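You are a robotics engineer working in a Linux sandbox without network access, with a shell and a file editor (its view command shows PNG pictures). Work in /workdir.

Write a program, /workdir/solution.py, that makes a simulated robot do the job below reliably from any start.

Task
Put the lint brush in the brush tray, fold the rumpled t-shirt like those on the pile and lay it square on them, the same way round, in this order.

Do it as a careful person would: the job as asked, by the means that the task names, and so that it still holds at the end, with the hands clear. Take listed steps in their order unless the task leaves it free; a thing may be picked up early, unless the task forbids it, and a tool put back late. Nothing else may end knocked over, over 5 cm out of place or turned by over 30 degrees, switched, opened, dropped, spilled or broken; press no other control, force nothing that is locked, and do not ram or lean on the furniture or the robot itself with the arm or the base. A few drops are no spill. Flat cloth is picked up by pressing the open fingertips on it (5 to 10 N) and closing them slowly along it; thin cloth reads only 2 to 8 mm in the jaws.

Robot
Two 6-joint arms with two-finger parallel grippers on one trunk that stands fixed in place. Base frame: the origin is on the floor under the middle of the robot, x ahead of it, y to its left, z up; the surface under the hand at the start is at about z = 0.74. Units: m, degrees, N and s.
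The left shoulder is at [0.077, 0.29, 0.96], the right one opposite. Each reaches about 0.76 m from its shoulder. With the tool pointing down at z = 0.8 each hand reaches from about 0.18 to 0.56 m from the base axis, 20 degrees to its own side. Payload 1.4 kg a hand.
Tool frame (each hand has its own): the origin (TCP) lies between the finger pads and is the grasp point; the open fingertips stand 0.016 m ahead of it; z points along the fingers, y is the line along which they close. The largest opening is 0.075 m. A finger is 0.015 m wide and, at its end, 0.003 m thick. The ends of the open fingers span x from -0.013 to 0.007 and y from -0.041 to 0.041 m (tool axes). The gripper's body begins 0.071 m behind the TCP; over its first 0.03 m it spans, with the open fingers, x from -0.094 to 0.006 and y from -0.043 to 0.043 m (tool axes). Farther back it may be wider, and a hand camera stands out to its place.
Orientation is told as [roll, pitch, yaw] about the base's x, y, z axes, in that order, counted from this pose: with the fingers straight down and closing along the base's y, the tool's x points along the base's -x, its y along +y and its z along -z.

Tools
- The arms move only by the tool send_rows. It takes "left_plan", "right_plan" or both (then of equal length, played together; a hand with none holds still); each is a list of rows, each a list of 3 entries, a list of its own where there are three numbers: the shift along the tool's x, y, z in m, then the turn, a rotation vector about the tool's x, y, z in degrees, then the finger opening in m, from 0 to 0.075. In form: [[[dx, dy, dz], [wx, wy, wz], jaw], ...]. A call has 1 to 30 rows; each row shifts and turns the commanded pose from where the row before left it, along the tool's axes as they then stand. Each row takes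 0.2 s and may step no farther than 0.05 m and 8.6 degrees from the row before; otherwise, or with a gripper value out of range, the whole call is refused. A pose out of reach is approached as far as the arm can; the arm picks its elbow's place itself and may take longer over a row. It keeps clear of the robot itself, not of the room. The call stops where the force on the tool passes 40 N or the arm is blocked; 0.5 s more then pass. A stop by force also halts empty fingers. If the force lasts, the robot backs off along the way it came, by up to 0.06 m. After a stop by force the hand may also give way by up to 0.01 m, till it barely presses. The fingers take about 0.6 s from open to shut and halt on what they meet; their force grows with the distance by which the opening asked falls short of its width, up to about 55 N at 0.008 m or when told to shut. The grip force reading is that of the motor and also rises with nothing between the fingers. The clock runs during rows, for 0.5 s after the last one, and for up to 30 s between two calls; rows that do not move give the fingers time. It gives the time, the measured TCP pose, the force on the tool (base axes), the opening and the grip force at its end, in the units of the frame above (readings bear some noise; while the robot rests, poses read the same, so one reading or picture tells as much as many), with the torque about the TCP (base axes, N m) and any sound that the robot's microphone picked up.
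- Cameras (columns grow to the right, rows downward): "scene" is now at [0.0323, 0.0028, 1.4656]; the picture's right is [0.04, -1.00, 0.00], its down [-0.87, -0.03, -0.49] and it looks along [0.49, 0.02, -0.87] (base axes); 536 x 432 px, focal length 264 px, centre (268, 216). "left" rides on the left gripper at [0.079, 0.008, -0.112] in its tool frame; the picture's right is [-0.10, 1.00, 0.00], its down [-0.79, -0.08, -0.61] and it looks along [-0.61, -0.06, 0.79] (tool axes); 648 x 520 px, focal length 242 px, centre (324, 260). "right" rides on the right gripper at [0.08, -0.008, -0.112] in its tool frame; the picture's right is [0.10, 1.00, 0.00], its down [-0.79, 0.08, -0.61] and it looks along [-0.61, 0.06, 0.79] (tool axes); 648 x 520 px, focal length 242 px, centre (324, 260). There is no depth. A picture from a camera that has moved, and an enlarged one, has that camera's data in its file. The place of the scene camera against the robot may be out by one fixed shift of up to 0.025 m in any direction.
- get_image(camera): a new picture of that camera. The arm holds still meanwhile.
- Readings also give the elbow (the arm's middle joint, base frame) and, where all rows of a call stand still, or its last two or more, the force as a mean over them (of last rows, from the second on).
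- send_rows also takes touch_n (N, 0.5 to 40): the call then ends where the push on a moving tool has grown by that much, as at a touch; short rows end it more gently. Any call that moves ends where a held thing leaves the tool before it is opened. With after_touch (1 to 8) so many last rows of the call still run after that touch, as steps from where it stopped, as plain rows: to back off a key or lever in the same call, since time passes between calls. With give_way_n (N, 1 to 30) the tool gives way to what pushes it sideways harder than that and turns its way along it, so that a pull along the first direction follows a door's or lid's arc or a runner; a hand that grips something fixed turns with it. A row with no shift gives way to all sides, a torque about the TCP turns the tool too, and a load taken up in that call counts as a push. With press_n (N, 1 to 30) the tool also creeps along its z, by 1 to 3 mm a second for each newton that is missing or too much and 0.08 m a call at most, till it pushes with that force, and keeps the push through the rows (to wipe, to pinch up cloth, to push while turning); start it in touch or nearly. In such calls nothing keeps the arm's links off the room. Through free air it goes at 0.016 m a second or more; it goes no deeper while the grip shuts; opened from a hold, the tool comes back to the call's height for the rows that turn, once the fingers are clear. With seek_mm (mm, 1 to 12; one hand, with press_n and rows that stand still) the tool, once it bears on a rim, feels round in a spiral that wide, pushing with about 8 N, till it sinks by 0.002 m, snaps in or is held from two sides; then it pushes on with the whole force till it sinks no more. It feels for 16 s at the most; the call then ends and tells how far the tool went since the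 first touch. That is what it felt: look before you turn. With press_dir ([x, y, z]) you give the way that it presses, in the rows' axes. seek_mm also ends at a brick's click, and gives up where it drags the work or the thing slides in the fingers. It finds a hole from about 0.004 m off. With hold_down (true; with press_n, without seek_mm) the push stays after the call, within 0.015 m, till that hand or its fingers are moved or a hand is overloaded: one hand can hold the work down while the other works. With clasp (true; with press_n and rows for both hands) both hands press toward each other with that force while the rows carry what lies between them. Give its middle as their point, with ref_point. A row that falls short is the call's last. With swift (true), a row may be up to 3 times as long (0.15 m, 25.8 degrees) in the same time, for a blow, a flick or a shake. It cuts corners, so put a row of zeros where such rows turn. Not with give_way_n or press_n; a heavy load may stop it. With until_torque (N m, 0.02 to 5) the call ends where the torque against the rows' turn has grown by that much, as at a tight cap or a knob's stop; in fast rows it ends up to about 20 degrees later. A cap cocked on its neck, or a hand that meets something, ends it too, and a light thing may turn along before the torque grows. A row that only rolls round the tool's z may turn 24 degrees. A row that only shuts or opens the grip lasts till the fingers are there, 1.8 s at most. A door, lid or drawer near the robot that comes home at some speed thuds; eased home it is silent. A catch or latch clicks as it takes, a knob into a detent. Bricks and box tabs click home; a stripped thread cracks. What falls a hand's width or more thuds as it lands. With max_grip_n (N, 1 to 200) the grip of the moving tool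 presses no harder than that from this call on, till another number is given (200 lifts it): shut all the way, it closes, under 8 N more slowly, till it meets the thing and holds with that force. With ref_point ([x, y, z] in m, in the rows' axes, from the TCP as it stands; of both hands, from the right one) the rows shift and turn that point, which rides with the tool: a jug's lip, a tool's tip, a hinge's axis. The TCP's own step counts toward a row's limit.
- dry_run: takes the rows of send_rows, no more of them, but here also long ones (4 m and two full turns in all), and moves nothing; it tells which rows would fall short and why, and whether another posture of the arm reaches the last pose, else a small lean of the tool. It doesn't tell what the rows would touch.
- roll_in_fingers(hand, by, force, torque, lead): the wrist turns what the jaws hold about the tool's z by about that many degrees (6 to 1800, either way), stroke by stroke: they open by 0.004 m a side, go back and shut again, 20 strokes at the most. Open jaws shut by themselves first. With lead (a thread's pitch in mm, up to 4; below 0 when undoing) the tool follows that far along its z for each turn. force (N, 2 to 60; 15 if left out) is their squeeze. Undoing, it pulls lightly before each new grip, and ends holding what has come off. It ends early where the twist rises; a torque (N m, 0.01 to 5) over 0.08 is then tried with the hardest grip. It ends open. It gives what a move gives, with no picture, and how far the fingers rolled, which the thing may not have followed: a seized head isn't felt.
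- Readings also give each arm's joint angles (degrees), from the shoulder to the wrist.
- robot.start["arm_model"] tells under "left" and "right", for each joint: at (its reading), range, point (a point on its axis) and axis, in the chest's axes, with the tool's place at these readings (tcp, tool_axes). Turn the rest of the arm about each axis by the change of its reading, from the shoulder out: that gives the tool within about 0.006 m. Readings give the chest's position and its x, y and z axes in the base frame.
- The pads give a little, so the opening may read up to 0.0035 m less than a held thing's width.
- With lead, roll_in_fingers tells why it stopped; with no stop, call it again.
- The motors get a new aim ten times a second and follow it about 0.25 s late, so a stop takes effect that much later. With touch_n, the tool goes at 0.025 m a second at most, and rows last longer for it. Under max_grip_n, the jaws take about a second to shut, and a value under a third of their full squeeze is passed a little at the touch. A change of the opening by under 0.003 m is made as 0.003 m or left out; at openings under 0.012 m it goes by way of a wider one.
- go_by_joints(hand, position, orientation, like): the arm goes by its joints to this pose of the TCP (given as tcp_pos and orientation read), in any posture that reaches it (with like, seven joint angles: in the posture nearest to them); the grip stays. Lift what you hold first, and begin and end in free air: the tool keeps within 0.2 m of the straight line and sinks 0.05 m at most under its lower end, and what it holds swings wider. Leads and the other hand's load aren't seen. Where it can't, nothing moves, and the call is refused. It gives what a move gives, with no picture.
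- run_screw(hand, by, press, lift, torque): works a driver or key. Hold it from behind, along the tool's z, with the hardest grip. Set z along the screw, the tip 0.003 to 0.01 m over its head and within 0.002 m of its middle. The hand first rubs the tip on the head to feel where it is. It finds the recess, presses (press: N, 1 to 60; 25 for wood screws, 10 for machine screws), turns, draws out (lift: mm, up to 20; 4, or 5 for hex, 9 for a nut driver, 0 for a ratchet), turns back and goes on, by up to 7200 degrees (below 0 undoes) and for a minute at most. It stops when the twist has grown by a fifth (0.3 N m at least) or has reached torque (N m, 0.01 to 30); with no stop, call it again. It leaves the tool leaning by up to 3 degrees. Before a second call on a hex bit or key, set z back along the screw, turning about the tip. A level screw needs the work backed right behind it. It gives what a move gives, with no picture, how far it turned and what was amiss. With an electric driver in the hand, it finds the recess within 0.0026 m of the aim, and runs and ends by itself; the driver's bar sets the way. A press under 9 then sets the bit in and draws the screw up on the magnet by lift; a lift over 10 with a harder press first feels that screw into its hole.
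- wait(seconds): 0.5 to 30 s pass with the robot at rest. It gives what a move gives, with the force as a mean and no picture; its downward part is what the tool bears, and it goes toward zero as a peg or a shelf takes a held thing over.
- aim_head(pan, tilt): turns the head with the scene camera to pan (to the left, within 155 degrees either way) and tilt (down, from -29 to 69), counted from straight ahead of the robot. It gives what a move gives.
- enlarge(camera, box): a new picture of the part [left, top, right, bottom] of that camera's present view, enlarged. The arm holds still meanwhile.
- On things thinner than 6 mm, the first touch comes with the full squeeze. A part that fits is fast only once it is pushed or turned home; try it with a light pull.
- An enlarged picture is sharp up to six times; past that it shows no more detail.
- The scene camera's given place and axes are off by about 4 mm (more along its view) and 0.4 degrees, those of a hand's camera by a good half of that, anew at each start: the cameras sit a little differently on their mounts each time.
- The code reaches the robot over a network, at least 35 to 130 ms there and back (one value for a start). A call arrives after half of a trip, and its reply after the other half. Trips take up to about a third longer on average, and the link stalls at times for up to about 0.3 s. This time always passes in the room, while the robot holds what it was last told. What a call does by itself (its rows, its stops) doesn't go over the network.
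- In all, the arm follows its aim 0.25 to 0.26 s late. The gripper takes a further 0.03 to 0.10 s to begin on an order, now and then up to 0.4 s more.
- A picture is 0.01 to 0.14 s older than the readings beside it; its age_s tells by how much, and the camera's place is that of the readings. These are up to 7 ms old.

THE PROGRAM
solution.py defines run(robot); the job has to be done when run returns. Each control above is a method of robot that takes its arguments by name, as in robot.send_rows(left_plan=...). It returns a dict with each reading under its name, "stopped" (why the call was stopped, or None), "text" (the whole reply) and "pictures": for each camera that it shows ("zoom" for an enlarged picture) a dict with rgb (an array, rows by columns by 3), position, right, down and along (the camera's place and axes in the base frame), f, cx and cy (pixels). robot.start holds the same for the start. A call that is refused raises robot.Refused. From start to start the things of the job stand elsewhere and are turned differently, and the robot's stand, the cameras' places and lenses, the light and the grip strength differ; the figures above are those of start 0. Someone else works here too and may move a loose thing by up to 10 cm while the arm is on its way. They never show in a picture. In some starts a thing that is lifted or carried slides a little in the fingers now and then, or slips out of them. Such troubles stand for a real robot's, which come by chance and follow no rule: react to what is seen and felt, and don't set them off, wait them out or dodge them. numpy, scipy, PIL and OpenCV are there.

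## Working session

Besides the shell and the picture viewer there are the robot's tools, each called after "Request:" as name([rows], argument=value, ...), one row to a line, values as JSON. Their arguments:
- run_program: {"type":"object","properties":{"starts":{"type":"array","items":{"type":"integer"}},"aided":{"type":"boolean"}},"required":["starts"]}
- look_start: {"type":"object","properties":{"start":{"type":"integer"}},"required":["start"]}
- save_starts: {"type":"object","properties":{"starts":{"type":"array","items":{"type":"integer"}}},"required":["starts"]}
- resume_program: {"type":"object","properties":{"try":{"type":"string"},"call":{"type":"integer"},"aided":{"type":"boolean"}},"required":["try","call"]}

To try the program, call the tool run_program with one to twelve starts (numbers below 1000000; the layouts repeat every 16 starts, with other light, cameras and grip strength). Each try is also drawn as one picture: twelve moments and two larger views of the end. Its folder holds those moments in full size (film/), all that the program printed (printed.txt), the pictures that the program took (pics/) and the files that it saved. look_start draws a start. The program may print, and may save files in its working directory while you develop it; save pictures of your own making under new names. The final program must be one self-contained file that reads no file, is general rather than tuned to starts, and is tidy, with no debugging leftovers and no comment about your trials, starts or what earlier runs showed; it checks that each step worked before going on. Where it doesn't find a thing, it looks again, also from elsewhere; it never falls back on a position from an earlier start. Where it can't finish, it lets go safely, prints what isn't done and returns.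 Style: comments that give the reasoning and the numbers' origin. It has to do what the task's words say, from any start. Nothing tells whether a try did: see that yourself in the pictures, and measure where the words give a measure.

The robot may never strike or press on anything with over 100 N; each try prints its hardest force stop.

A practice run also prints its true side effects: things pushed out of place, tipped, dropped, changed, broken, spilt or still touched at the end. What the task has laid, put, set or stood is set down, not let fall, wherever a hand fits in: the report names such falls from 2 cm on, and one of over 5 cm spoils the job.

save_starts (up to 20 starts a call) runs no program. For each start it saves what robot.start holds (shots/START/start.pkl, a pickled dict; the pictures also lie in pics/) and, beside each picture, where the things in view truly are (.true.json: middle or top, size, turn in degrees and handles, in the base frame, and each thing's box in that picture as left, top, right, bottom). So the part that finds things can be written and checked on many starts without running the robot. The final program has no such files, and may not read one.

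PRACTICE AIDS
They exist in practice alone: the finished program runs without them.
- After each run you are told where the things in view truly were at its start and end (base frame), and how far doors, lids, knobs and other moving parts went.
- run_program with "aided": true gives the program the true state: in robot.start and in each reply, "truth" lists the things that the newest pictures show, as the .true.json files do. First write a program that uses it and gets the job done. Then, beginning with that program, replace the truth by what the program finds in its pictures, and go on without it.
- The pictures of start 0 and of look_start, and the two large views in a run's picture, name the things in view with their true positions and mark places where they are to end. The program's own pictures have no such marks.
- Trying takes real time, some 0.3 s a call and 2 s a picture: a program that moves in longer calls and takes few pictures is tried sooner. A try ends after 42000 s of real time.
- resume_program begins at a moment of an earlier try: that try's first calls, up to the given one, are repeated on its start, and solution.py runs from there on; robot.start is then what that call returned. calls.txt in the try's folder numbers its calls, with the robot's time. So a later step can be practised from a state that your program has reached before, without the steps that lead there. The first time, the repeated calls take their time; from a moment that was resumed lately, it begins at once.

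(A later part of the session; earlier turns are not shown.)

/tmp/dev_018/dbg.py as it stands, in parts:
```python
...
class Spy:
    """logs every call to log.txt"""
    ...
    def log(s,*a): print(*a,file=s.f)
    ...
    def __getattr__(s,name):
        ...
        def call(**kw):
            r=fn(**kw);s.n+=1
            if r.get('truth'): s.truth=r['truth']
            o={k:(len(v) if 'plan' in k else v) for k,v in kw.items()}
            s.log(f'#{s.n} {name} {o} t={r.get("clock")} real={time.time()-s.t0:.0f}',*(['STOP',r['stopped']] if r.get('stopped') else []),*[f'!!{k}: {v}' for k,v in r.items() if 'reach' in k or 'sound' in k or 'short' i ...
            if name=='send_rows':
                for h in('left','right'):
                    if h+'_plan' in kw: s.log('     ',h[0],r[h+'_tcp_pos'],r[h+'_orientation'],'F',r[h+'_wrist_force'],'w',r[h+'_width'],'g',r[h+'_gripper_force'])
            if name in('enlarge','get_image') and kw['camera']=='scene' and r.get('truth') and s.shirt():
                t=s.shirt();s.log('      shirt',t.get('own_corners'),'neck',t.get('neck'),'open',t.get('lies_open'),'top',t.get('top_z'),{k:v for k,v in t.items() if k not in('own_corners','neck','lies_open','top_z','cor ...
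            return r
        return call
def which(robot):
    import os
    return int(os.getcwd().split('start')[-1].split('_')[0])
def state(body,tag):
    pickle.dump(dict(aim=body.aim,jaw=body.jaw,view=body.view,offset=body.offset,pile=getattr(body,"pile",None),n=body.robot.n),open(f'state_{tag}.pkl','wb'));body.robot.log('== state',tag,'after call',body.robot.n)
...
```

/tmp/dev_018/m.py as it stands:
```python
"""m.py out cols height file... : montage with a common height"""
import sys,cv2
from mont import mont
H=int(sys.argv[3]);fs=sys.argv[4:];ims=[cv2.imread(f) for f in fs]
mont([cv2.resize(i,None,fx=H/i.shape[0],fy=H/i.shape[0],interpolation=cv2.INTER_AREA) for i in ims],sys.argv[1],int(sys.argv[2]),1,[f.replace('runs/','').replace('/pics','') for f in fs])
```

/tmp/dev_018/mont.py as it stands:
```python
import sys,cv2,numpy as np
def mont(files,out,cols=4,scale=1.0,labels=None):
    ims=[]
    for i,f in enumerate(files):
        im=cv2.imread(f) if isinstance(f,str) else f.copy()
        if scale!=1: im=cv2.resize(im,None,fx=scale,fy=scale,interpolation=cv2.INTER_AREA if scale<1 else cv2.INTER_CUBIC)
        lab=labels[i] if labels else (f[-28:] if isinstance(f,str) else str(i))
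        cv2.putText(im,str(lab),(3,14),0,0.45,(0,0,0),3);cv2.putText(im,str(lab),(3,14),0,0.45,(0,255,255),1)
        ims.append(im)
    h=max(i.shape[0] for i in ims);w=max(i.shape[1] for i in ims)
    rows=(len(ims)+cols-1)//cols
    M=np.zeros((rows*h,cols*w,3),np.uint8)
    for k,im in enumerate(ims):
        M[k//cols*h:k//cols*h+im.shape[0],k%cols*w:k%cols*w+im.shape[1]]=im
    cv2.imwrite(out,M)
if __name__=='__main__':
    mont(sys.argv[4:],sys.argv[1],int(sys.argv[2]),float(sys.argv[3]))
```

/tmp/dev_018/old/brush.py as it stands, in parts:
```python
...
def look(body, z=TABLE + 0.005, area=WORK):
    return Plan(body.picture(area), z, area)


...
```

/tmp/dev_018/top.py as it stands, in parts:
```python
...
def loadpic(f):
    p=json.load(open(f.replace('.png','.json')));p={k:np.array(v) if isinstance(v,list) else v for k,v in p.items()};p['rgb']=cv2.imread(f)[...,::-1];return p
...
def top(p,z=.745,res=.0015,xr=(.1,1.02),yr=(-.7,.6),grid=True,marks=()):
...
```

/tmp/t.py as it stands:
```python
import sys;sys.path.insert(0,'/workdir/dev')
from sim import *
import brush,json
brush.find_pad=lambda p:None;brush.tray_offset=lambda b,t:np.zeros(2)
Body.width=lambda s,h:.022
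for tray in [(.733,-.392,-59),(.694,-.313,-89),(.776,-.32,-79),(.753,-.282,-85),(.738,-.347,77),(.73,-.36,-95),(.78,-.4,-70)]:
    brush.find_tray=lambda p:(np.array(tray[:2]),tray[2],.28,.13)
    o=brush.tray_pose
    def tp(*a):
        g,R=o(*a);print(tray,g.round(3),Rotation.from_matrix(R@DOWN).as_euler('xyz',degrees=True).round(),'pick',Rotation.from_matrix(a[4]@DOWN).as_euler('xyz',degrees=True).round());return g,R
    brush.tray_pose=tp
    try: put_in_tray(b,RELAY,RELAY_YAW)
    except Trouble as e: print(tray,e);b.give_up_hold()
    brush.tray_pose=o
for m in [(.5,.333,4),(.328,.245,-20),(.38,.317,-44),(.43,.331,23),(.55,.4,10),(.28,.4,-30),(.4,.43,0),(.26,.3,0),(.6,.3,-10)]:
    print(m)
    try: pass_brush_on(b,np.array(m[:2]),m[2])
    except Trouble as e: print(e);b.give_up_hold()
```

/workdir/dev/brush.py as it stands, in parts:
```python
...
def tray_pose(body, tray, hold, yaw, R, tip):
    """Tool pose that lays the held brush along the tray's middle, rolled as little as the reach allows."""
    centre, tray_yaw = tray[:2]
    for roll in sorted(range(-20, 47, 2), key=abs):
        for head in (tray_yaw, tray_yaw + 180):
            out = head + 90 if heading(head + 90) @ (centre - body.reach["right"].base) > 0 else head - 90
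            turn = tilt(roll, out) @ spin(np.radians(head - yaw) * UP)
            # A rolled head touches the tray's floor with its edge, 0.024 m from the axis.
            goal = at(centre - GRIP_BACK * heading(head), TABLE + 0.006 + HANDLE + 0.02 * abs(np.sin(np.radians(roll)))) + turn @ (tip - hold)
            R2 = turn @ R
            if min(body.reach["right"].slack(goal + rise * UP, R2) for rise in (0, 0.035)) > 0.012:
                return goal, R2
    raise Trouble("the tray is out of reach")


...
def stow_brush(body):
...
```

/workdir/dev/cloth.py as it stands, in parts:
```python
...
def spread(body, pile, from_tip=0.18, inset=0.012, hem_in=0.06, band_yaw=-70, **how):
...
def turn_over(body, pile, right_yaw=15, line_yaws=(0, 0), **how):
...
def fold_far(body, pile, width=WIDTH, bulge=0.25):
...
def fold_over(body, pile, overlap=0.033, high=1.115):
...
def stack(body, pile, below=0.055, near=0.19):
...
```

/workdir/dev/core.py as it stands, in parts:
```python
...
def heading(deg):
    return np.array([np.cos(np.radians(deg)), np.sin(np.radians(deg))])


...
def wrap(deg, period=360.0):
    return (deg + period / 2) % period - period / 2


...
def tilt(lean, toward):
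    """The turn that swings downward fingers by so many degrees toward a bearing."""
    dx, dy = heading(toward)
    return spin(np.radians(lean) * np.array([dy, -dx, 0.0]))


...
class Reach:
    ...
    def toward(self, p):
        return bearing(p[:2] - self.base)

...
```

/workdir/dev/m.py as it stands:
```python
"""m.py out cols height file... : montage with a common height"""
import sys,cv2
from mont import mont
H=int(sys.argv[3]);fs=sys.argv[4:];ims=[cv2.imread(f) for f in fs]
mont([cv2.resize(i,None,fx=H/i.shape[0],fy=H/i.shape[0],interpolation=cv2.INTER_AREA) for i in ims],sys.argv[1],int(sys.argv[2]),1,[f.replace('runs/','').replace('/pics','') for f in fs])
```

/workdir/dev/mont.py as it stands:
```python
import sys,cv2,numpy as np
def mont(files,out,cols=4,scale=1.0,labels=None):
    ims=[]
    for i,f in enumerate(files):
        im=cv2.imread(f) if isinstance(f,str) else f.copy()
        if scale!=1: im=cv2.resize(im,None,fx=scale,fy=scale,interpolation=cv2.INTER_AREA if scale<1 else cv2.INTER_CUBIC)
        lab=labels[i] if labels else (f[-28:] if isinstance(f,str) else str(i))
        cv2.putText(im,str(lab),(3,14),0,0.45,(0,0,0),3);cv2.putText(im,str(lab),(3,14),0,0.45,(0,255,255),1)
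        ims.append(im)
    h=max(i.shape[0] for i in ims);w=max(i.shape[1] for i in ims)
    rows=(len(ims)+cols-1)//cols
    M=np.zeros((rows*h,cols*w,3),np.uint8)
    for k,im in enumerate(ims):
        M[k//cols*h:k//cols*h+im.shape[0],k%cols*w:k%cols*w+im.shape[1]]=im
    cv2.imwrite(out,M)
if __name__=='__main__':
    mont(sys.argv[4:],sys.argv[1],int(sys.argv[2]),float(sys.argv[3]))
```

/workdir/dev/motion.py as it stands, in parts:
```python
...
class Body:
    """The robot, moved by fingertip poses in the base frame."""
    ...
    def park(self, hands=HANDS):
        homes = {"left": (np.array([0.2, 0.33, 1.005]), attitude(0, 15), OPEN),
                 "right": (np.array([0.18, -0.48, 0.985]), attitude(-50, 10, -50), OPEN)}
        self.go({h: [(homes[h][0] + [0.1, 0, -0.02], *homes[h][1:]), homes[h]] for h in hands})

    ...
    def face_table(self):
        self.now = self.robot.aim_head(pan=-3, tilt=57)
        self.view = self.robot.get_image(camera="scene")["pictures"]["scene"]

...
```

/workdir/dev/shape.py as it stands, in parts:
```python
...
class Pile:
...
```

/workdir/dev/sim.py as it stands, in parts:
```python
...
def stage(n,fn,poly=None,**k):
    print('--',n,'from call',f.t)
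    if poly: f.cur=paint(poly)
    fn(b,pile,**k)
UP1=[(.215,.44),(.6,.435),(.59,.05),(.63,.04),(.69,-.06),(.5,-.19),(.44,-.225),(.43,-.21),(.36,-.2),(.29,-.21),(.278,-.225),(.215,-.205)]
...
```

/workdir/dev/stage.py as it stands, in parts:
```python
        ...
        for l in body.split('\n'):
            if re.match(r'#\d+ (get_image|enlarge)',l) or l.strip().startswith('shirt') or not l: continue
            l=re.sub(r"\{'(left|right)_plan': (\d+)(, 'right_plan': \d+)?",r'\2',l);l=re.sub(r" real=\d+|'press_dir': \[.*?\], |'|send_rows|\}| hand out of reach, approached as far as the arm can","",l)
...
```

```bash
cd /workdir; python3 - <<'E'
s=open('dev/brush.py').read()
s=s.replace('''            turn = tilt(roll, out)''','''            out += 0.4 * wrap(body.reach["right"].toward(centre) - out)
            turn = tilt(roll, out)''')
s=s.replace('''    centre, tray_yaw = tray[:2]
    for roll''','''    centre, tray_yaw = tray[:2]
    along = heading(tray_yaw)
    centre = centre - along * np.clip(0.1 * along @ (centre - body.reach["right"].base), -0.012, 0.012)
    for roll''').replace("range(-20, 47, 2)","range(-20, 51, 2)")
open('dev/brush.py','w').write(s)
s=open('dev/dbg.py').read()
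s=s.replace("            return r\n        return call","            if name=='enlarge' and r.get('truth'): s.log('      things',[(t['name'][:10],t.get('centre') or t.get('top'),t.get('yaw'),t.get('tilt'),t.get('size')) for t in r['truth'] if t['name']!='cleanroom t-shirt'])\n            return r\n        return call")
open('dev/dbg.py','w').write(s)
s=open('dev/stage.py').read()
s=s.replace("l.strip().startswith('shirt')","l.strip().startswith(('shirt','things'))")
open('dev/stage.py','w').write(s)
E
python3 /tmp/t.py 2>&1 | cut -c1-200 | head -8
cat > solution.py <<'E'
import sys;sys.path.insert(0,'/workdir/dev')
from cloth import *
import dbg,traceback
def run(robot):
    n=dbg.which(robot)%6;robot=dbg.Spy(robot);b=Body(robot);b.face_table();b.park()
    try:
        stow_brush(b);dbg.state(b,'brush')
        pile=Pile(b.look());b.pile=pile
        spread(b,pile,from_tip=[.18,.18,.16,.16,.19,.19][n],band_yaw=[-70,125][n%2]);dbg.state(b,'down')
        turn_over(b,pile);dbg.state(b,'up')
        turn_over(b,pile,line_yaws=[(0,0),(0,0),(0,0),(-20,-60),(-20,50),(0,20)][n]);dbg.state(b,'flat')
        fold_far(b,pile);dbg.state(b,'strip')
        fold_over(b,pile);dbg.state(b,'packet')
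        stack(b,pile);dbg.state(b,'done')
    except Exception as e: print(repr(e),traceback.format_exc().split('\n')[-6:-3]);return
    b.look();b.look((.16,.62,-.6,-.2))
E
cat > /tmp/t2.py <<'E'
import sys;sys.path.insert(0,'/workdir/dev')
from sim import *
stage('spread',spread,band_yaw=125,from_tip=.16)
stage('turn',turn_over,UP1,line_yaws=(-20,-60));stage('turn',turn_over,UP1,line_yaws=(-20,50))
E
python3 /tmp/t2.py | cut -c1-200; grep -n "^#.*send_rows" -A1 /tmp/f_start0/log.txt | sed -n 4,8p | cut -c1-150
```

```text
[ 0.36881494 -0.389617  ] 0.3566902160644531 0.2831850891113281 0.8615261912345886
(0.733, -0.392, -59) [ 0.711 -0.349  0.765] [ 47.  -7. -60.] pick [22.  0. -5.]
(0.694, -0.313, -89) [ 0.697 -0.275  0.757] [ 28.  -0. -89.] pick [22.  0. -5.]
(0.776, -0.32, -79) [ 0.77  -0.272  0.767] [ 52.  -2. -80.] pick [22.  0. -5.]
(0.753, -0.282, -85) [ 0.753 -0.242  0.764] [ 44.  -0. -85.] pick [22.  0. -5.]
(0.738, -0.347, 77) [ 0.747 -0.323  0.762] [  40.    1. -103.] pick [22.  0. -5.]
(0.73, -0.36, -95) [ 0.737 -0.324  0.761] [ 38.  -0. -95.] pick [22.  0. -5.]
(0.78, -0.4, -70) [ 0.767 -0.354  0.769] [ 60.  -7. -72.] pick [22.  0. -5.]
[ 0.36881494 -0.389617  ] 0.3566902160644531 0.2831850891113281 0.8615261912345886
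-- spread from call 1
-- turn from call 26
-- turn from call 44
8:#6 send_rows {'right_plan': 30} t=9.6 real=0
9-      r [np.float64(0.57527), np.float64(-0.03188), np.float64(0.89102)] [np.float64(-27.45772991214706), np.float64(-12.19503765777569), np.float64
10:#7 send_rows {'right_plan': 7} t=11.6 real=0
11-      r [np.float64(0.59286), np.float64(0.073), np.float64(0.81342)] [np.float64(-32.99999959204398), np.float64(0.00550987392799649), np.float64(
--
```

Request:
run_program(starts=[0,1,2,3,4,5], aided=true)

```text
start 0: the program ran to its end; ended at 231 s after 133 calls; force stops 0; side effects: clean tee is still touched; picture: runs/020_start0/film.png
truly, at the start (base frame, m): lint brush middle [0.439, 0.333, 0.752], turned -24.0 degrees; brush tray top [0.726, -0.392, 0.744], turned -59.0 degrees; cleanroom t-shirt middle [0.451, -0.041, 0.754], its own corners (two of the hem, then the upper outer ends) [[0.212, 0.164, 0.742], [0.201, -0.19, 0.764], [0.577, -0.237, 0.743], [0.594, 0.231, 0.747]], the middle of its top edge [0.597, -0.049, 0.77], 44% lying open; folded cleanroom t-shirt middle [0.367, -0.396, 0.769], turned -89.0 degrees; folded cleanroom t-shirt middle [0.385, -0.403, 0.749], turned -91.0 degrees
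truly, at the end (base frame, m): lint brush middle [0.733, -0.388, 0.756], turned -62.0 degrees; brush tray top [0.725, -0.392, 0.744], turned -59.0 degrees; cleanroom t-shirt middle [0.467, 0.004, 0.76], its own corners (two of the hem, then the upper outer ends) [[0.419, 0.277, 0.745], [0.503, 0.195, 0.749], [0.543, 0.171, 0.82], [0.431, -0.119, 0.753]], the middle of its top edge [0.328, -0.102, 0.742], 33% lying open
Trouble('a pose was out of reach') ['                   for y, z, lean, back in stops] for h in HANDS}, step=step, **how)', '                   ^^^^^^^^^^^^^^^^^^^^^^^^^^^^^^^^^^^^^^^^^^^^^^^^^^^^^^^^^^^^^^^^^', '  File "/workdir/dev/motion.py", line 77, in must']

start 1: the program ran to its end; ended at 146 s after 83 calls; force stops 0; side effects: none; picture: runs/020_start1/film.png
truly, at the start (base frame, m): lint brush middle [0.401, 0.337, 0.752], turned -8.0 degrees; brush tray top [0.686, -0.323, 0.744], turned -90.0 degrees; cleanroom t-shirt middle [0.451, -0.041, 0.754], its own corners (two of the hem, then the upper outer ends) [[0.212, 0.164, 0.742], [0.201, -0.19, 0.764], [0.577, -0.237, 0.743], [0.594, 0.231, 0.747]], the middle of its top edge [0.597, -0.049, 0.77], 44% lying open; folded cleanroom t-shirt middle [0.367, -0.396, 0.769], turned -89.0 degrees; folded cleanroom t-shirt middle [0.385, -0.403, 0.749], turned -91.0 degrees
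truly, at the end (base frame, m): lint brush middle [0.683, -0.31, 0.756], turned -91.0 degrees; brush tray top [0.686, -0.323, 0.744], turned -89.0 degrees; cleanroom t-shirt middle [0.376, 0.08, 0.745], its own corners (two of the hem, then the upper outer ends) [[0.53, 0.461, 0.742], [0.312, 0.417, 0.751], [0.38, -0.129, 0.745], [0.688, -0.059, 0.743]], the middle of its top edge [0.35, -0.224, 0.742], 74% lying open; brush tray middle [0.686, -0.323, 0.752], turned -89.0 degrees; folded cleanroom t-shirt middle [0.367, -0.396, 0.769], turned -89.0 degrees; folded cleanroom t-shirt middle [0.385, -0.403, 0.749], turned -91.0 degrees
Trouble('stopped in row 20 (left hand): the arm was blocked; the commanded pose is now the measured one') ['    self.must(ways)', '    ~~~~~~~~~^^^^^^', '  File "/workdir/dev/motion.py", line 77, in must']

start 2: the program ran to its end; ended at 272 s after 165 calls; force stops 0; side effects: clean tee is still touched; picture: runs/020_start2/film.png
truly, at the start (base frame, m): lint brush middle [0.332, 0.304, 0.752], turned -35.0 degrees; brush tray top [0.738, -0.373, 0.744], turned -80.0 degrees; cleanroom t-shirt middle [0.451, -0.041, 0.754], its own corners (two of the hem, then the upper outer ends) [[0.212, 0.164, 0.742], [0.201, -0.19, 0.764], [0.577, -0.237, 0.743], [0.594, 0.231, 0.747]], the middle of its top edge [0.597, -0.049, 0.77], 44% lying open; folded cleanroom t-shirt middle [0.367, -0.396, 0.769], turned -89.0 degrees; folded cleanroom t-shirt middle [0.385, -0.403, 0.749], turned -91.0 degrees
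truly, at the end (base frame, m): lint brush middle [0.742, -0.367, 0.756], turned -82.0 degrees; brush tray top [0.737, -0.373, 0.744], turned -80.0 degrees; cleanroom t-shirt middle [0.367, 0.05, 0.75], its own corners (two of the hem, then the upper outer ends) [[0.233, 0.417, 0.742], [0.462, 0.371, 0.754], [0.393, -0.165, 0.759], [0.399, -0.111, 0.745]], the middle of its top edge [0.36, -0.233, 0.742], 54% lying open; folded cleanroom t-shirt middle [0.367, -0.394, 0.769], turned -88.0 degrees; folded cleanroom t-shirt middle [0.385, -0.399, 0.749], turned -90.0 degrees; brush tray middle [0.737, -0.373, 0.752], turned -80.0 degrees
Trouble('the fingers got no cloth') ['    spots.update(take(body, plan, pile, {"right": (ends["right"][0] + 0.008 * axis, bearing(across) + 20, 0.042)}))', '                 ~~~~^^^^^^^^^^^^^^^^^^^^^^^^^^^^^^^^^^^^^^^^^^^^^^^^^^^^^^^^^^^^^^^^^^^^^^^^^^^^^^^^^^^^^^^^^^^^^', '  File "/workdir/dev/cloth.py", line 31, in take']

start 3: the program ran to its end; ended at 166 s after 95 calls; force stops 0; side effects: none; picture: runs/020_start3/film.png
truly, at the start (base frame, m): lint brush middle [0.41, 0.292, 0.752], turned 5.0 degrees; cleanroom t-shirt middle [0.451, -0.041, 0.754], its own corners (two of the hem, then the upper outer ends) [[0.212, 0.164, 0.742], [0.201, -0.19, 0.764], [0.577, -0.237, 0.743], [0.594, 0.231, 0.747]], the middle of its top edge [0.597, -0.049, 0.77], 44% lying open; folded cleanroom t-shirt middle [0.367, -0.396, 0.769], turned -89.0 degrees; folded cleanroom t-shirt middle [0.385, -0.403, 0.749], turned -91.0 degrees
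truly, at the end (base frame, m): lint brush middle [0.335, 0.227, 0.752], turned -17.0 degrees; brush tray top [0.685, -0.365, 0.744], turned -86.0 degrees; cleanroom t-shirt middle [0.451, -0.041, 0.754], its own corners (two of the hem, then the upper outer ends) [[0.212, 0.164, 0.742], [0.201, -0.19, 0.764], [0.577, -0.237, 0.743], [0.594, 0.231, 0.747]], the middle of its top edge [0.597, -0.049, 0.77], 44% lying open; folded cleanroom t-shirt middle [0.367, -0.396, 0.769], turned -89.0 degrees; folded cleanroom t-shirt middle [0.385, -0.403, 0.749], turned -91.0 degrees
Brush: the fingers missed the brush's handle
Brush: the fingers missed the brush's handle
Brush: the fingers missed the brush's handle
Brush: the fingers missed the brush's handle
Brush: the fingers missed the brush's handle
Brush: the fingers missed the brush's handle
Brush: the fingers missed the brush's handle
Trouble('the brush is not in its tray') ["    stow_brush(b);dbg.state(b,'brush')", '    ~~~~~~~~~~^^^', '  File "/workdir/dev/brush.py", line 150, in stow_brush']

start 4: the program ran to its end; ended at 252 s after 134 calls; force stops 0; side effects: clean tee is still touched; picture: runs/020_start4/film.png
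truly, at the start (base frame, m): lint brush middle [0.328, 0.245, 0.752], turned -20.0 degrees; cleanroom t-shirt middle [0.451, -0.041, 0.754], its own corners (two of the hem, then the upper outer ends) [[0.212, 0.164, 0.742], [0.201, -0.19, 0.764], [0.577, -0.237, 0.743], [0.594, 0.231, 0.747]], the middle of its top edge [0.597, -0.049, 0.77], 44% lying open; folded cleanroom t-shirt middle [0.367, -0.396, 0.769], turned -89.0 degrees; folded cleanroom t-shirt middle [0.385, -0.403, 0.749], turned -91.0 degrees
truly, at the end (base frame, m): lint brush middle [0.744, -0.353, 0.756], turned -102.0 degrees; brush tray top [0.733, -0.345, 0.744], turned -102.0 degrees; cleanroom t-shirt middle [0.464, 0.073, 0.756], its own corners (two of the hem, then the upper outer ends) [[0.33, 0.251, 0.749], [0.488, 0.28, 0.753], [0.431, 0.069, 0.787], [0.524, -0.02, 0.786]], the middle of its top edge [0.537, 0.157, 0.763], 31% lying open
Trouble('a pose was out of reach') ['    self.must(ways)', '    ~~~~~~~~~^^^^^^', '  File "/workdir/dev/motion.py", line 77, in must']

start 5: the program ran to its end; ended at 141 s after 85 calls; force stops 0; side effects: none; picture: runs/020_start5/film.png
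truly, at the start (base frame, m): lint brush middle [0.399, 0.276, 0.752], turned 18.0 degrees; cleanroom t-shirt middle [0.451, -0.041, 0.754], its own corners (two of the hem, then the upper outer ends) [[0.212, 0.164, 0.742], [0.201, -0.19, 0.764], [0.577, -0.237, 0.743], [0.594, 0.231, 0.747]], the middle of its top edge [0.597, -0.049, 0.77], 44% lying open; folded cleanroom t-shirt middle [0.367, -0.396, 0.769], turned -89.0 degrees; folded cleanroom t-shirt middle [0.385, -0.403, 0.749], turned -91.0 degrees
truly, at the end (base frame, m): lint brush middle [0.774, -0.308, 0.756], turned -83.0 degrees; brush tray top [0.754, -0.31, 0.744], turned -79.0 degrees; cleanroom t-shirt middle [0.388, 0.088, 0.745], its own corners (two of the hem, then the upper outer ends) [[0.544, 0.46, 0.742], [0.296, 0.419, 0.746], [0.349, -0.132, 0.746], [0.703, -0.033, 0.741]], the middle of its top edge [0.382, -0.207, 0.742], 76% lying open; brush tray middle [0.754, -0.31, 0.752], turned -79.0 degrees; folded cleanroom t-shirt middle [0.367, -0.396, 0.769], turned -89.0 degrees; folded cleanroom t-shirt middle [0.385, -0.403, 0.749], turned -91.0 degrees
Trouble('stopped in row 22 (left hand): the arm was blocked; the commanded pose is now the measured one') ['    self.must(ways)', '    ~~~~~~~~~^^^^^^', '  File "/workdir/dev/motion.py", line 77, in must']
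```

```bash
cd /workdir; cat > dev/st.py <<'E'
"""st.py out cols res run tags [starts]: top view of the first zoom picture after each named state"""
import sys,glob,re,os
from top import *
from mont import mont
out,cols,res,run,tags=sys.argv[1:6];starts=sys.argv[6:];ims=[];lab=[]
for d in sorted(glob.glob(f'runs/{run}_start*'),key=lambda d:int(d.split('start')[-1])):
    s=d.split('start')[-1]
    if starts and s not in starts: continue
    txt=open(d+'/log.txt').read();z=sorted(glob.glob(d+'/pics/*zoom.png'))
    for tag in tags.split(','):
        m=re.search(r'== state '+tag+r'\b',txt)
        k=len(re.findall(r'#\d+ enlarge',txt[:m.start()])) if m else 999
        if k>=len(z):
            continue
        p=loadpic(z[k]);p['position']=p['position']+[.004,.001,-.013]
        yr=(-.6,-.1) if tag=='done' else (float(os.environ.get('Y0',-.3)),.5)
        ims.append(top(p,z=.79 if tag=='done' else .745,res=float(res),xr=(.15,float(os.environ.get('X1',.76))),yr=yr));lab.append(f'{s} {tag}')
mont(ims,out,int(cols),1,lab)
E
python3 dev/st.py view/a.png 4 0.0018 020 down,up,flat,strip 0 2 4; python3 dev/st.py view/b.png 4 0.0018 020 down,up 1 5; for s in 0 1 2 4 5; do echo "== $s"; grep "^turn\|^far\|^strip\|^hem\|^tray\|STOP\|!!" runs/020_start$s/log.txt | cut -c1-260; done
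```

```text
== 0
tray -0.071 0.089 2963
turn area 0.2509 [ 0.442 -0.21 ] 0.011 0.182 0.641 1.635 [0.4986867  0.43284921] [ 0.516 -0.178]
turn area 0.2412 [ 0.436 -0.228] 0.014 0.147 0.667 2.298 [0.48422826 0.44075974] [ 0.51 -0.19]
far [0.212 0.102] 89.6 collar [np.float64(0.049), np.float64(0.193)] corner [0.66  0.354] tip [ 0.592 -0.17 ] [ 0.576 -0.186]
strip 89.3 96.4 0.309 {'left': (array([ 0.2341625, -0.2167252]), array([0.24245719, 0.4362221 ])), 'right': (array([ 0.52893079, -0.16292228]), array([0.46523035, 0.40652593]))}
#119 send_rows {'left_plan': 2} t=209.1 real=1582 !!left hand out of reach, approached as far as the arm can: row 2 (row 2: the arm would meet the robot's body; short by 0.01 m and 0.0 degrees)
#120 send_rows {'left_plan': 10, 'press_n': 6, 'press_dir': [-0.048849769795613264, 0.3383335136912703, 0.9397574865380082], 'max_grip_n': 35} t=209.8 real=1590 !!left hand out of reach, approached as far as the arm can: row 1 (row 1: the arm would meet the ro
hem 0.077 {'left': np.float64(0.09019881117778418), 'right': np.float64(0.23819881117778421)}
#133 send_rows {'left_plan': 12, 'right_plan': 12} t=231.3 real=1784 !!right hand out of reach, approached as far as the arm can: row 8 (row 8: the arm would meet the other arm; short by 0.004 m and 1.0 degrees)
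== 1
tray -0.065 0.05 2232
turn area 0.2546 [ 0.38  -0.242] 0.013 0.186 0.658 -4.842 [0.51057618 0.41084596] [ 0.458 -0.22 ]
turn area 0.2545 [ 0.44  -0.228] 0.015 0.182 0.675 7.57 [0.42412925 0.46076713] [ 0.51  -0.186]
#83 send_rows {'left_plan': 20, 'right_plan': 20} t=145.8 real=903 STOP stopped in row 20 (left hand): the arm was blocked; the commanded pose is now the measured one
== 2
tray -0.062 0.072 2447
turn area 0.234 [ 0.378 -0.254] 0.014 0.19 0.595 -6.719 [0.52313853 0.33693842] [ 0.454 -0.244]
turn area 0.2276 [ 0.412 -0.234] 0.013 0.164 0.534 -4.786 [0.5355139  0.34229122] [ 0.49  -0.196]
far [0.22  0.064] 89.8 collar [np.float64(0.077), np.float64(0.206)] corner [0.612 0.378] tip [ 0.654 -0.116] [ 0.64  -0.136]
strip 89.4 82.9 0.286 {'left': (array([ 0.24240239, -0.2103178 ]), array([0.24864477, 0.42465151])), 'right': (array([ 0.44592155, -0.24487786]), array([0.52093021, 0.36049287]))}
#124 send_rows {'left_plan': 2} t=213.6 real=1522 !!left hand out of reach, approached as far as the arm can: row 2 (row 2: the arm would meet the robot's body; short by 0.009 m and 0.0 degrees)
#125 send_rows {'left_plan': 10, 'press_n': 6, 'press_dir': [0.010471784116245792, 0.21642774641674234, 0.976242476190415], 'max_grip_n': 35} t=214.4 real=1540 !!left hand out of reach, approached as far as the arm can: row 1 (row 1: the arm would meet the rob
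== 4
tray -0.079 0.057 3106
turn area 0.2559 [ 0.378 -0.252] 0.015 0.196 0.669 -4.111 [0.52694843 0.40834732] [ 0.482 -0.22 ]
turn area 0.2816 [ 0.466 -0.236] 0.014 0.168 0.688 3.46 [0.49936196 0.45496064] [ 0.538 -0.192]
far [0.212 0.103] 89.8 collar [np.float64(0.065), np.float64(0.217)] corner [0.582 0.436] tip [ 0.712 -0.084] [ 0.68  -0.112]
strip 91.8 88.4 0.29 {'left': (array([ 0.25585896, -0.22802869]), array([0.2346357 , 0.44063461])), 'right': (array([ 0.47771315, -0.22679179]), array([0.49621489, 0.44695423]))}
#113 send_rows {'left_plan': 2} t=206.8 real=1658 !!left hand out of reach, approached as far as the arm can: row 2 (row 2: the arm would meet the robot's body; short by 0.012 m and 0.0 degrees)
#114 send_rows {'left_plan': 10, 'press_n': 6, 'press_dir': [0.05407881298477529, 0.32014382808275027, 0.9458241968392859], 'max_grip_n': 35} t=207.6 real=1666 !!left hand out of reach, approached as far as the arm can: row 1 (row 1: the arm would meet the rob
hem 0.107 {'left': np.float64(0.21835633620673928), 'right': np.float64(0.27035633620673927)}
#134 send_rows {'left_plan': 11, 'right_plan': 11} t=252.4 real=2021 !!right hand out of reach, approached as far as the arm can: row 11 (row 11: the arm is stretched; short by 0.007 m and 1.0 degrees)
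== 5
tray -0.066 0.093 2022
turn area 0.2606 [ 0.436 -0.224] 0.009 0.21 0.647 2.079 [0.52751155 0.43855061] [ 0.55  -0.198]
turn area 0.2737 [ 0.48  -0.226] 0.013 0.162 0.681 4.96 [0.49567165 0.46083261] [ 0.552 -0.188]
#85 send_rows {'left_plan': 22, 'right_plan': 22} t=141.3 real=804 STOP stopped in row 22 (left hand): the arm was blocked; the commanded pose is now the measured one
```

View /workdir/view/a.png

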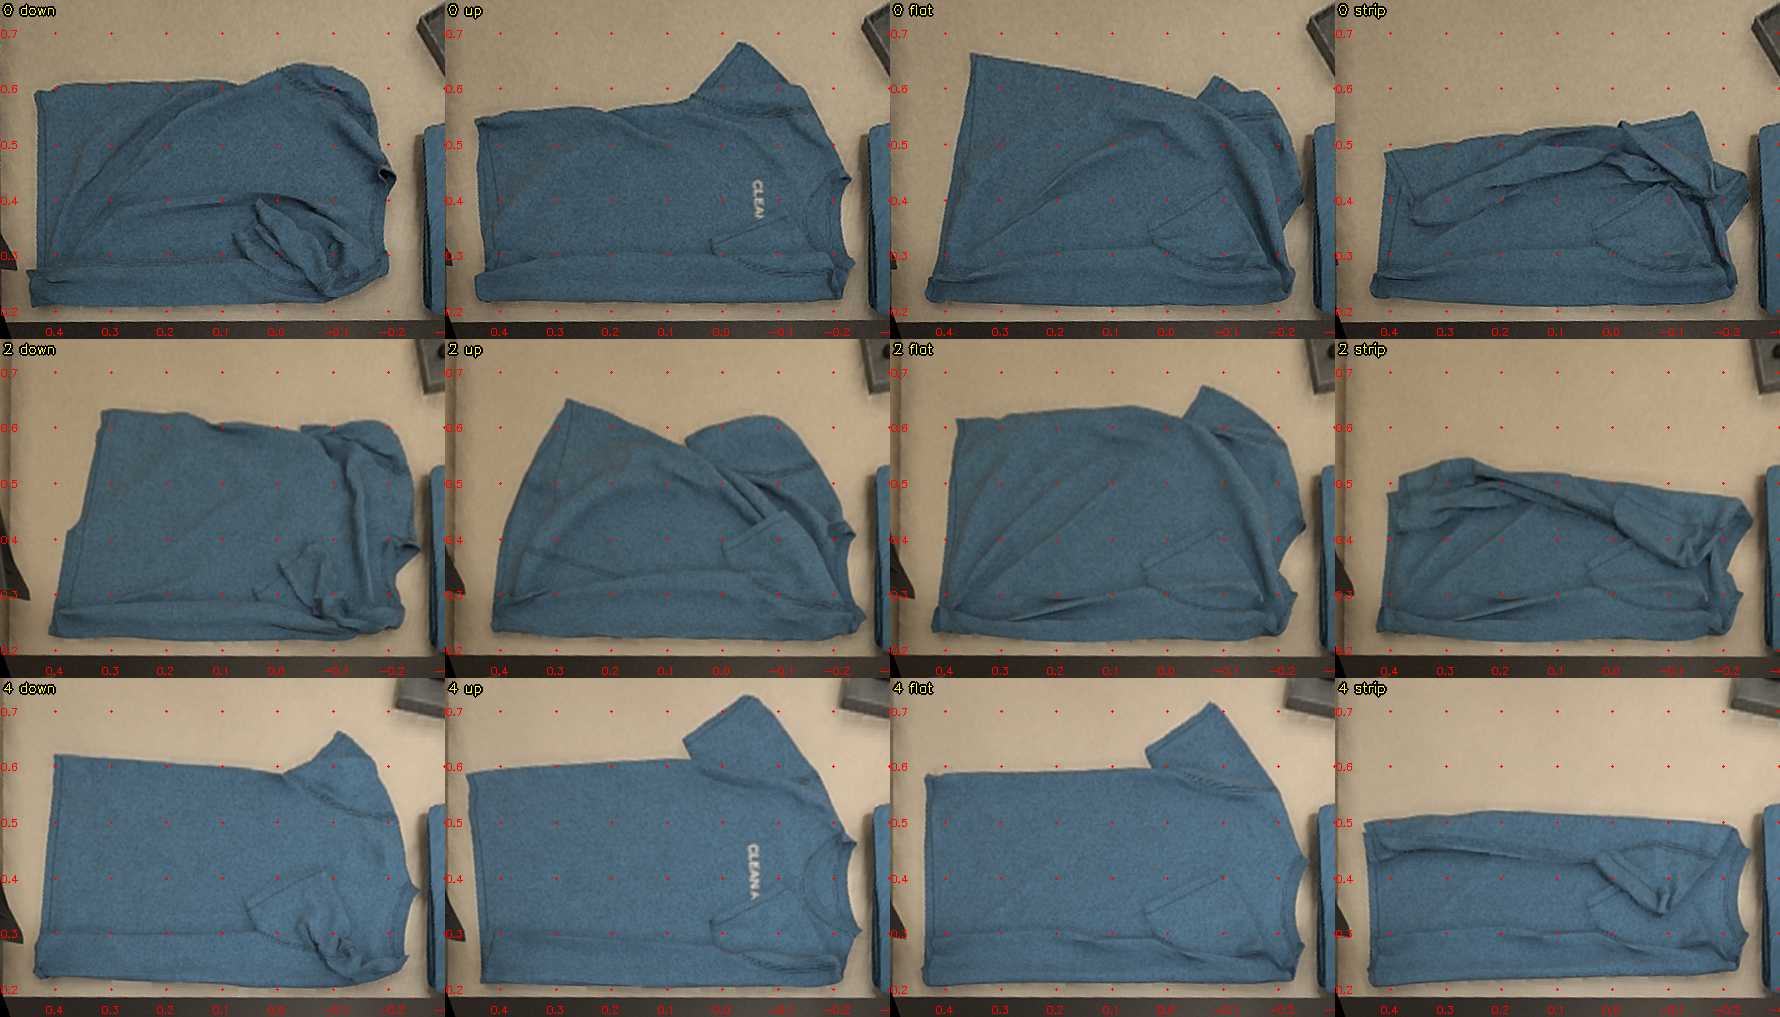

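View /workdir/view/b.png

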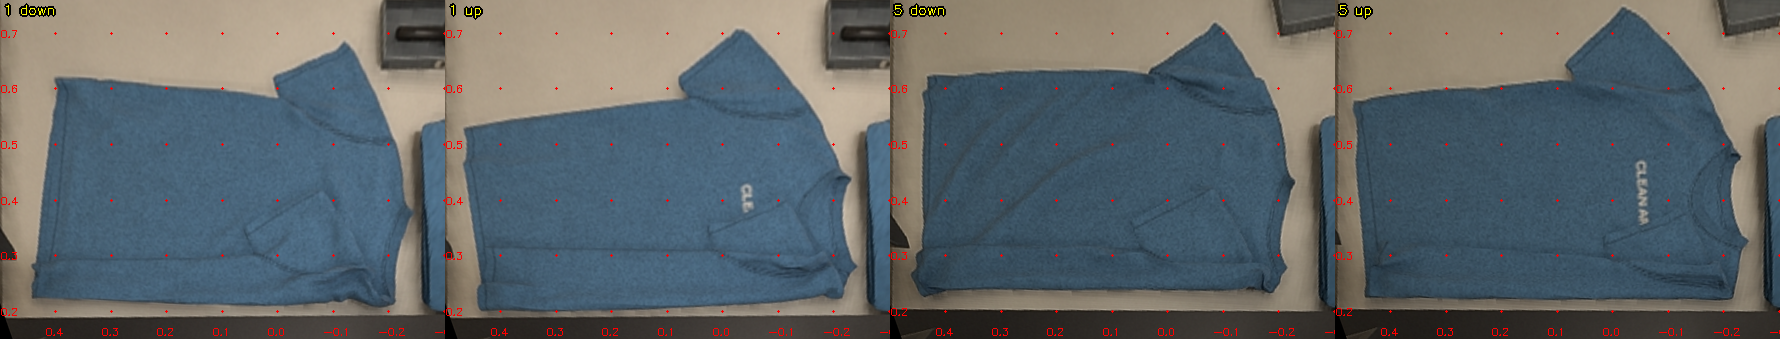

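```bash
cd /workdir; cat > dev/sp.py <<'E'
"""sp.py run [starts]: grip readings, sights and spans per stage"""
import sys,re,glob
for d in sorted(glob.glob(f'runs/{sys.argv[1]}_start*'),key=lambda d:int(d.split('start')[-1])):
    s=d.split('start')[-1]
    if sys.argv[2:] and s not in sys.argv[2:]: continue
    parts=re.split(r'== state (\w+).*\n',open(d+'/log.txt').read())
    for body,name in zip(parts[::2],parts[1::2]+['rest']):
        L=body.split('\n');o=[]
        for i,l in enumerate(L):
            if l.startswith('sight'): m=re.findall(r'-?\d+\.\d*',l);o.append(f's{l[6]}({float(m[2])*1000:.0f},{float(m[3])*1000:.0f};{m[4][1:]})')
            if l.startswith('span'): m=l.split();o.append(f'{m[1][1:]}:{float(m[2])*1000:.0f}+{float(m[3])*1000:.0f}')
            if 'press_n' in l:
                o.append('['+' '.join(x.strip()[0]+'%.1f'%(1000*float(re.search(r' w (\S+)',x)[1])) for x in L[i+1:i+3] if x.startswith('      ') and ' w ' in x)+']')
        if o: print(s,name,' '.join(o))
E
python3 dev/sp.py 020; python3 dev/m.py view/a.png 5 300 $(for k in 3 4 5; do for s in 0 2 4 1 5; do ls runs/020_start$s/pics/*scene.png | sed -n ${k}p; done; done)
```

```text
0 down [r4.4] sl(-4,-12;.005) [l3.1] .57:24+10 .59:24+22
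0 up sl(3,-4;.01) sr(-10,-3;.027) [l2.4 r2.4] .561:10+-0 .581:10+-0 .601:10+-2 .621:10+4 .641:10+9 .661:10+17
0 flat sl(1,-2;.007) sr(-4,-6;.011) [l2.0 r2.6] .581:10+-1 .601:10+-2 .621:10+2 .641:10+9 .661:10+18
0 strip sl(7,-2;.009) sr(-8,-6;.015) [l2.4 r2.2]
0 rest sl(-5,-15;.011) [l42.0] sr(-4,-3;.009) [r2.4]
1 down [r4.0] sl(-7,-2;.007) [l3.7] .57:10+3 .59:10+8 .61:10+13 .63:10+26
1 up sl(-5,-4;.004) sr(1,-7;.006) [l2.2 r2.4] .583:10+-0 .603:10+-1 .623:10+3 .643:10+7 .663:10+15
2 down [r4.7] sl(-7,-6;.005) [l2.3] .57:30+11 .59:30+22
2 up sl(5,8;.005) sr(-5,11;.019) [l2.3 r2.5] .535:10+0 .555:10+-3 .575:10+-2 .595:10+-5 .615:10+-1 .635:10+-1 .655:10+0
2 flat sl(2,13;.005) sr(-9,8;.004) [l2.5 r2.5] .49:8+-3 .51:8+-2 .53:8+2 .55:8+-3 .57:8+1 .59:8+2 .61:8+3
2 strip sl(10,17;.012) sr(-3,8;.011) [l2.5 r2.5]
2 rest sl(-13,-15;.018) [l42.0] sl(-14,-19;.038) [l0.0] sl(-20,-39;.032) [l2.1] sr(-10,-11;.02) [r0.0] sr(-12,-14;.076) [r0.4] sr(-10,-18;.064) [r0.0]
4 down [r5.1] sl(-6,-4;.005) [l3.3] .57:10+4 .59:10+11 .61:10+19
4 up sl(2,3;.008) sr(7,7;.008) [l4.2 r0.0] sr(1,-0;.014) [r4.2] .58:9+1 .6:9+0 .62:9+7 .64:9+14 .66:9+25
4 flat sl(0,5;.005) sr(6,8;.012) [l3.0 r2.4] .598:11+3 .618:11+4 .638:11+8 .658:11+17
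4 strip sl(-2,3;.011) sr(30,24;.005) [l2.1 r3.0]
4 packet sl(-6,-11;.008) [l41.7] sr(2,11;.013) [r2.7]
5 down [r2.7] sl(-21,-6;.028) [l3.8] .57:1+5 .59:1+5 .61:1+7 .63:1+17
5 up sl(-29,-2;.038) sr(-6,17;.018) [l3.2 r2.3] .587:5+1 .607:5+0 .627:5+8 .647:5+15
```

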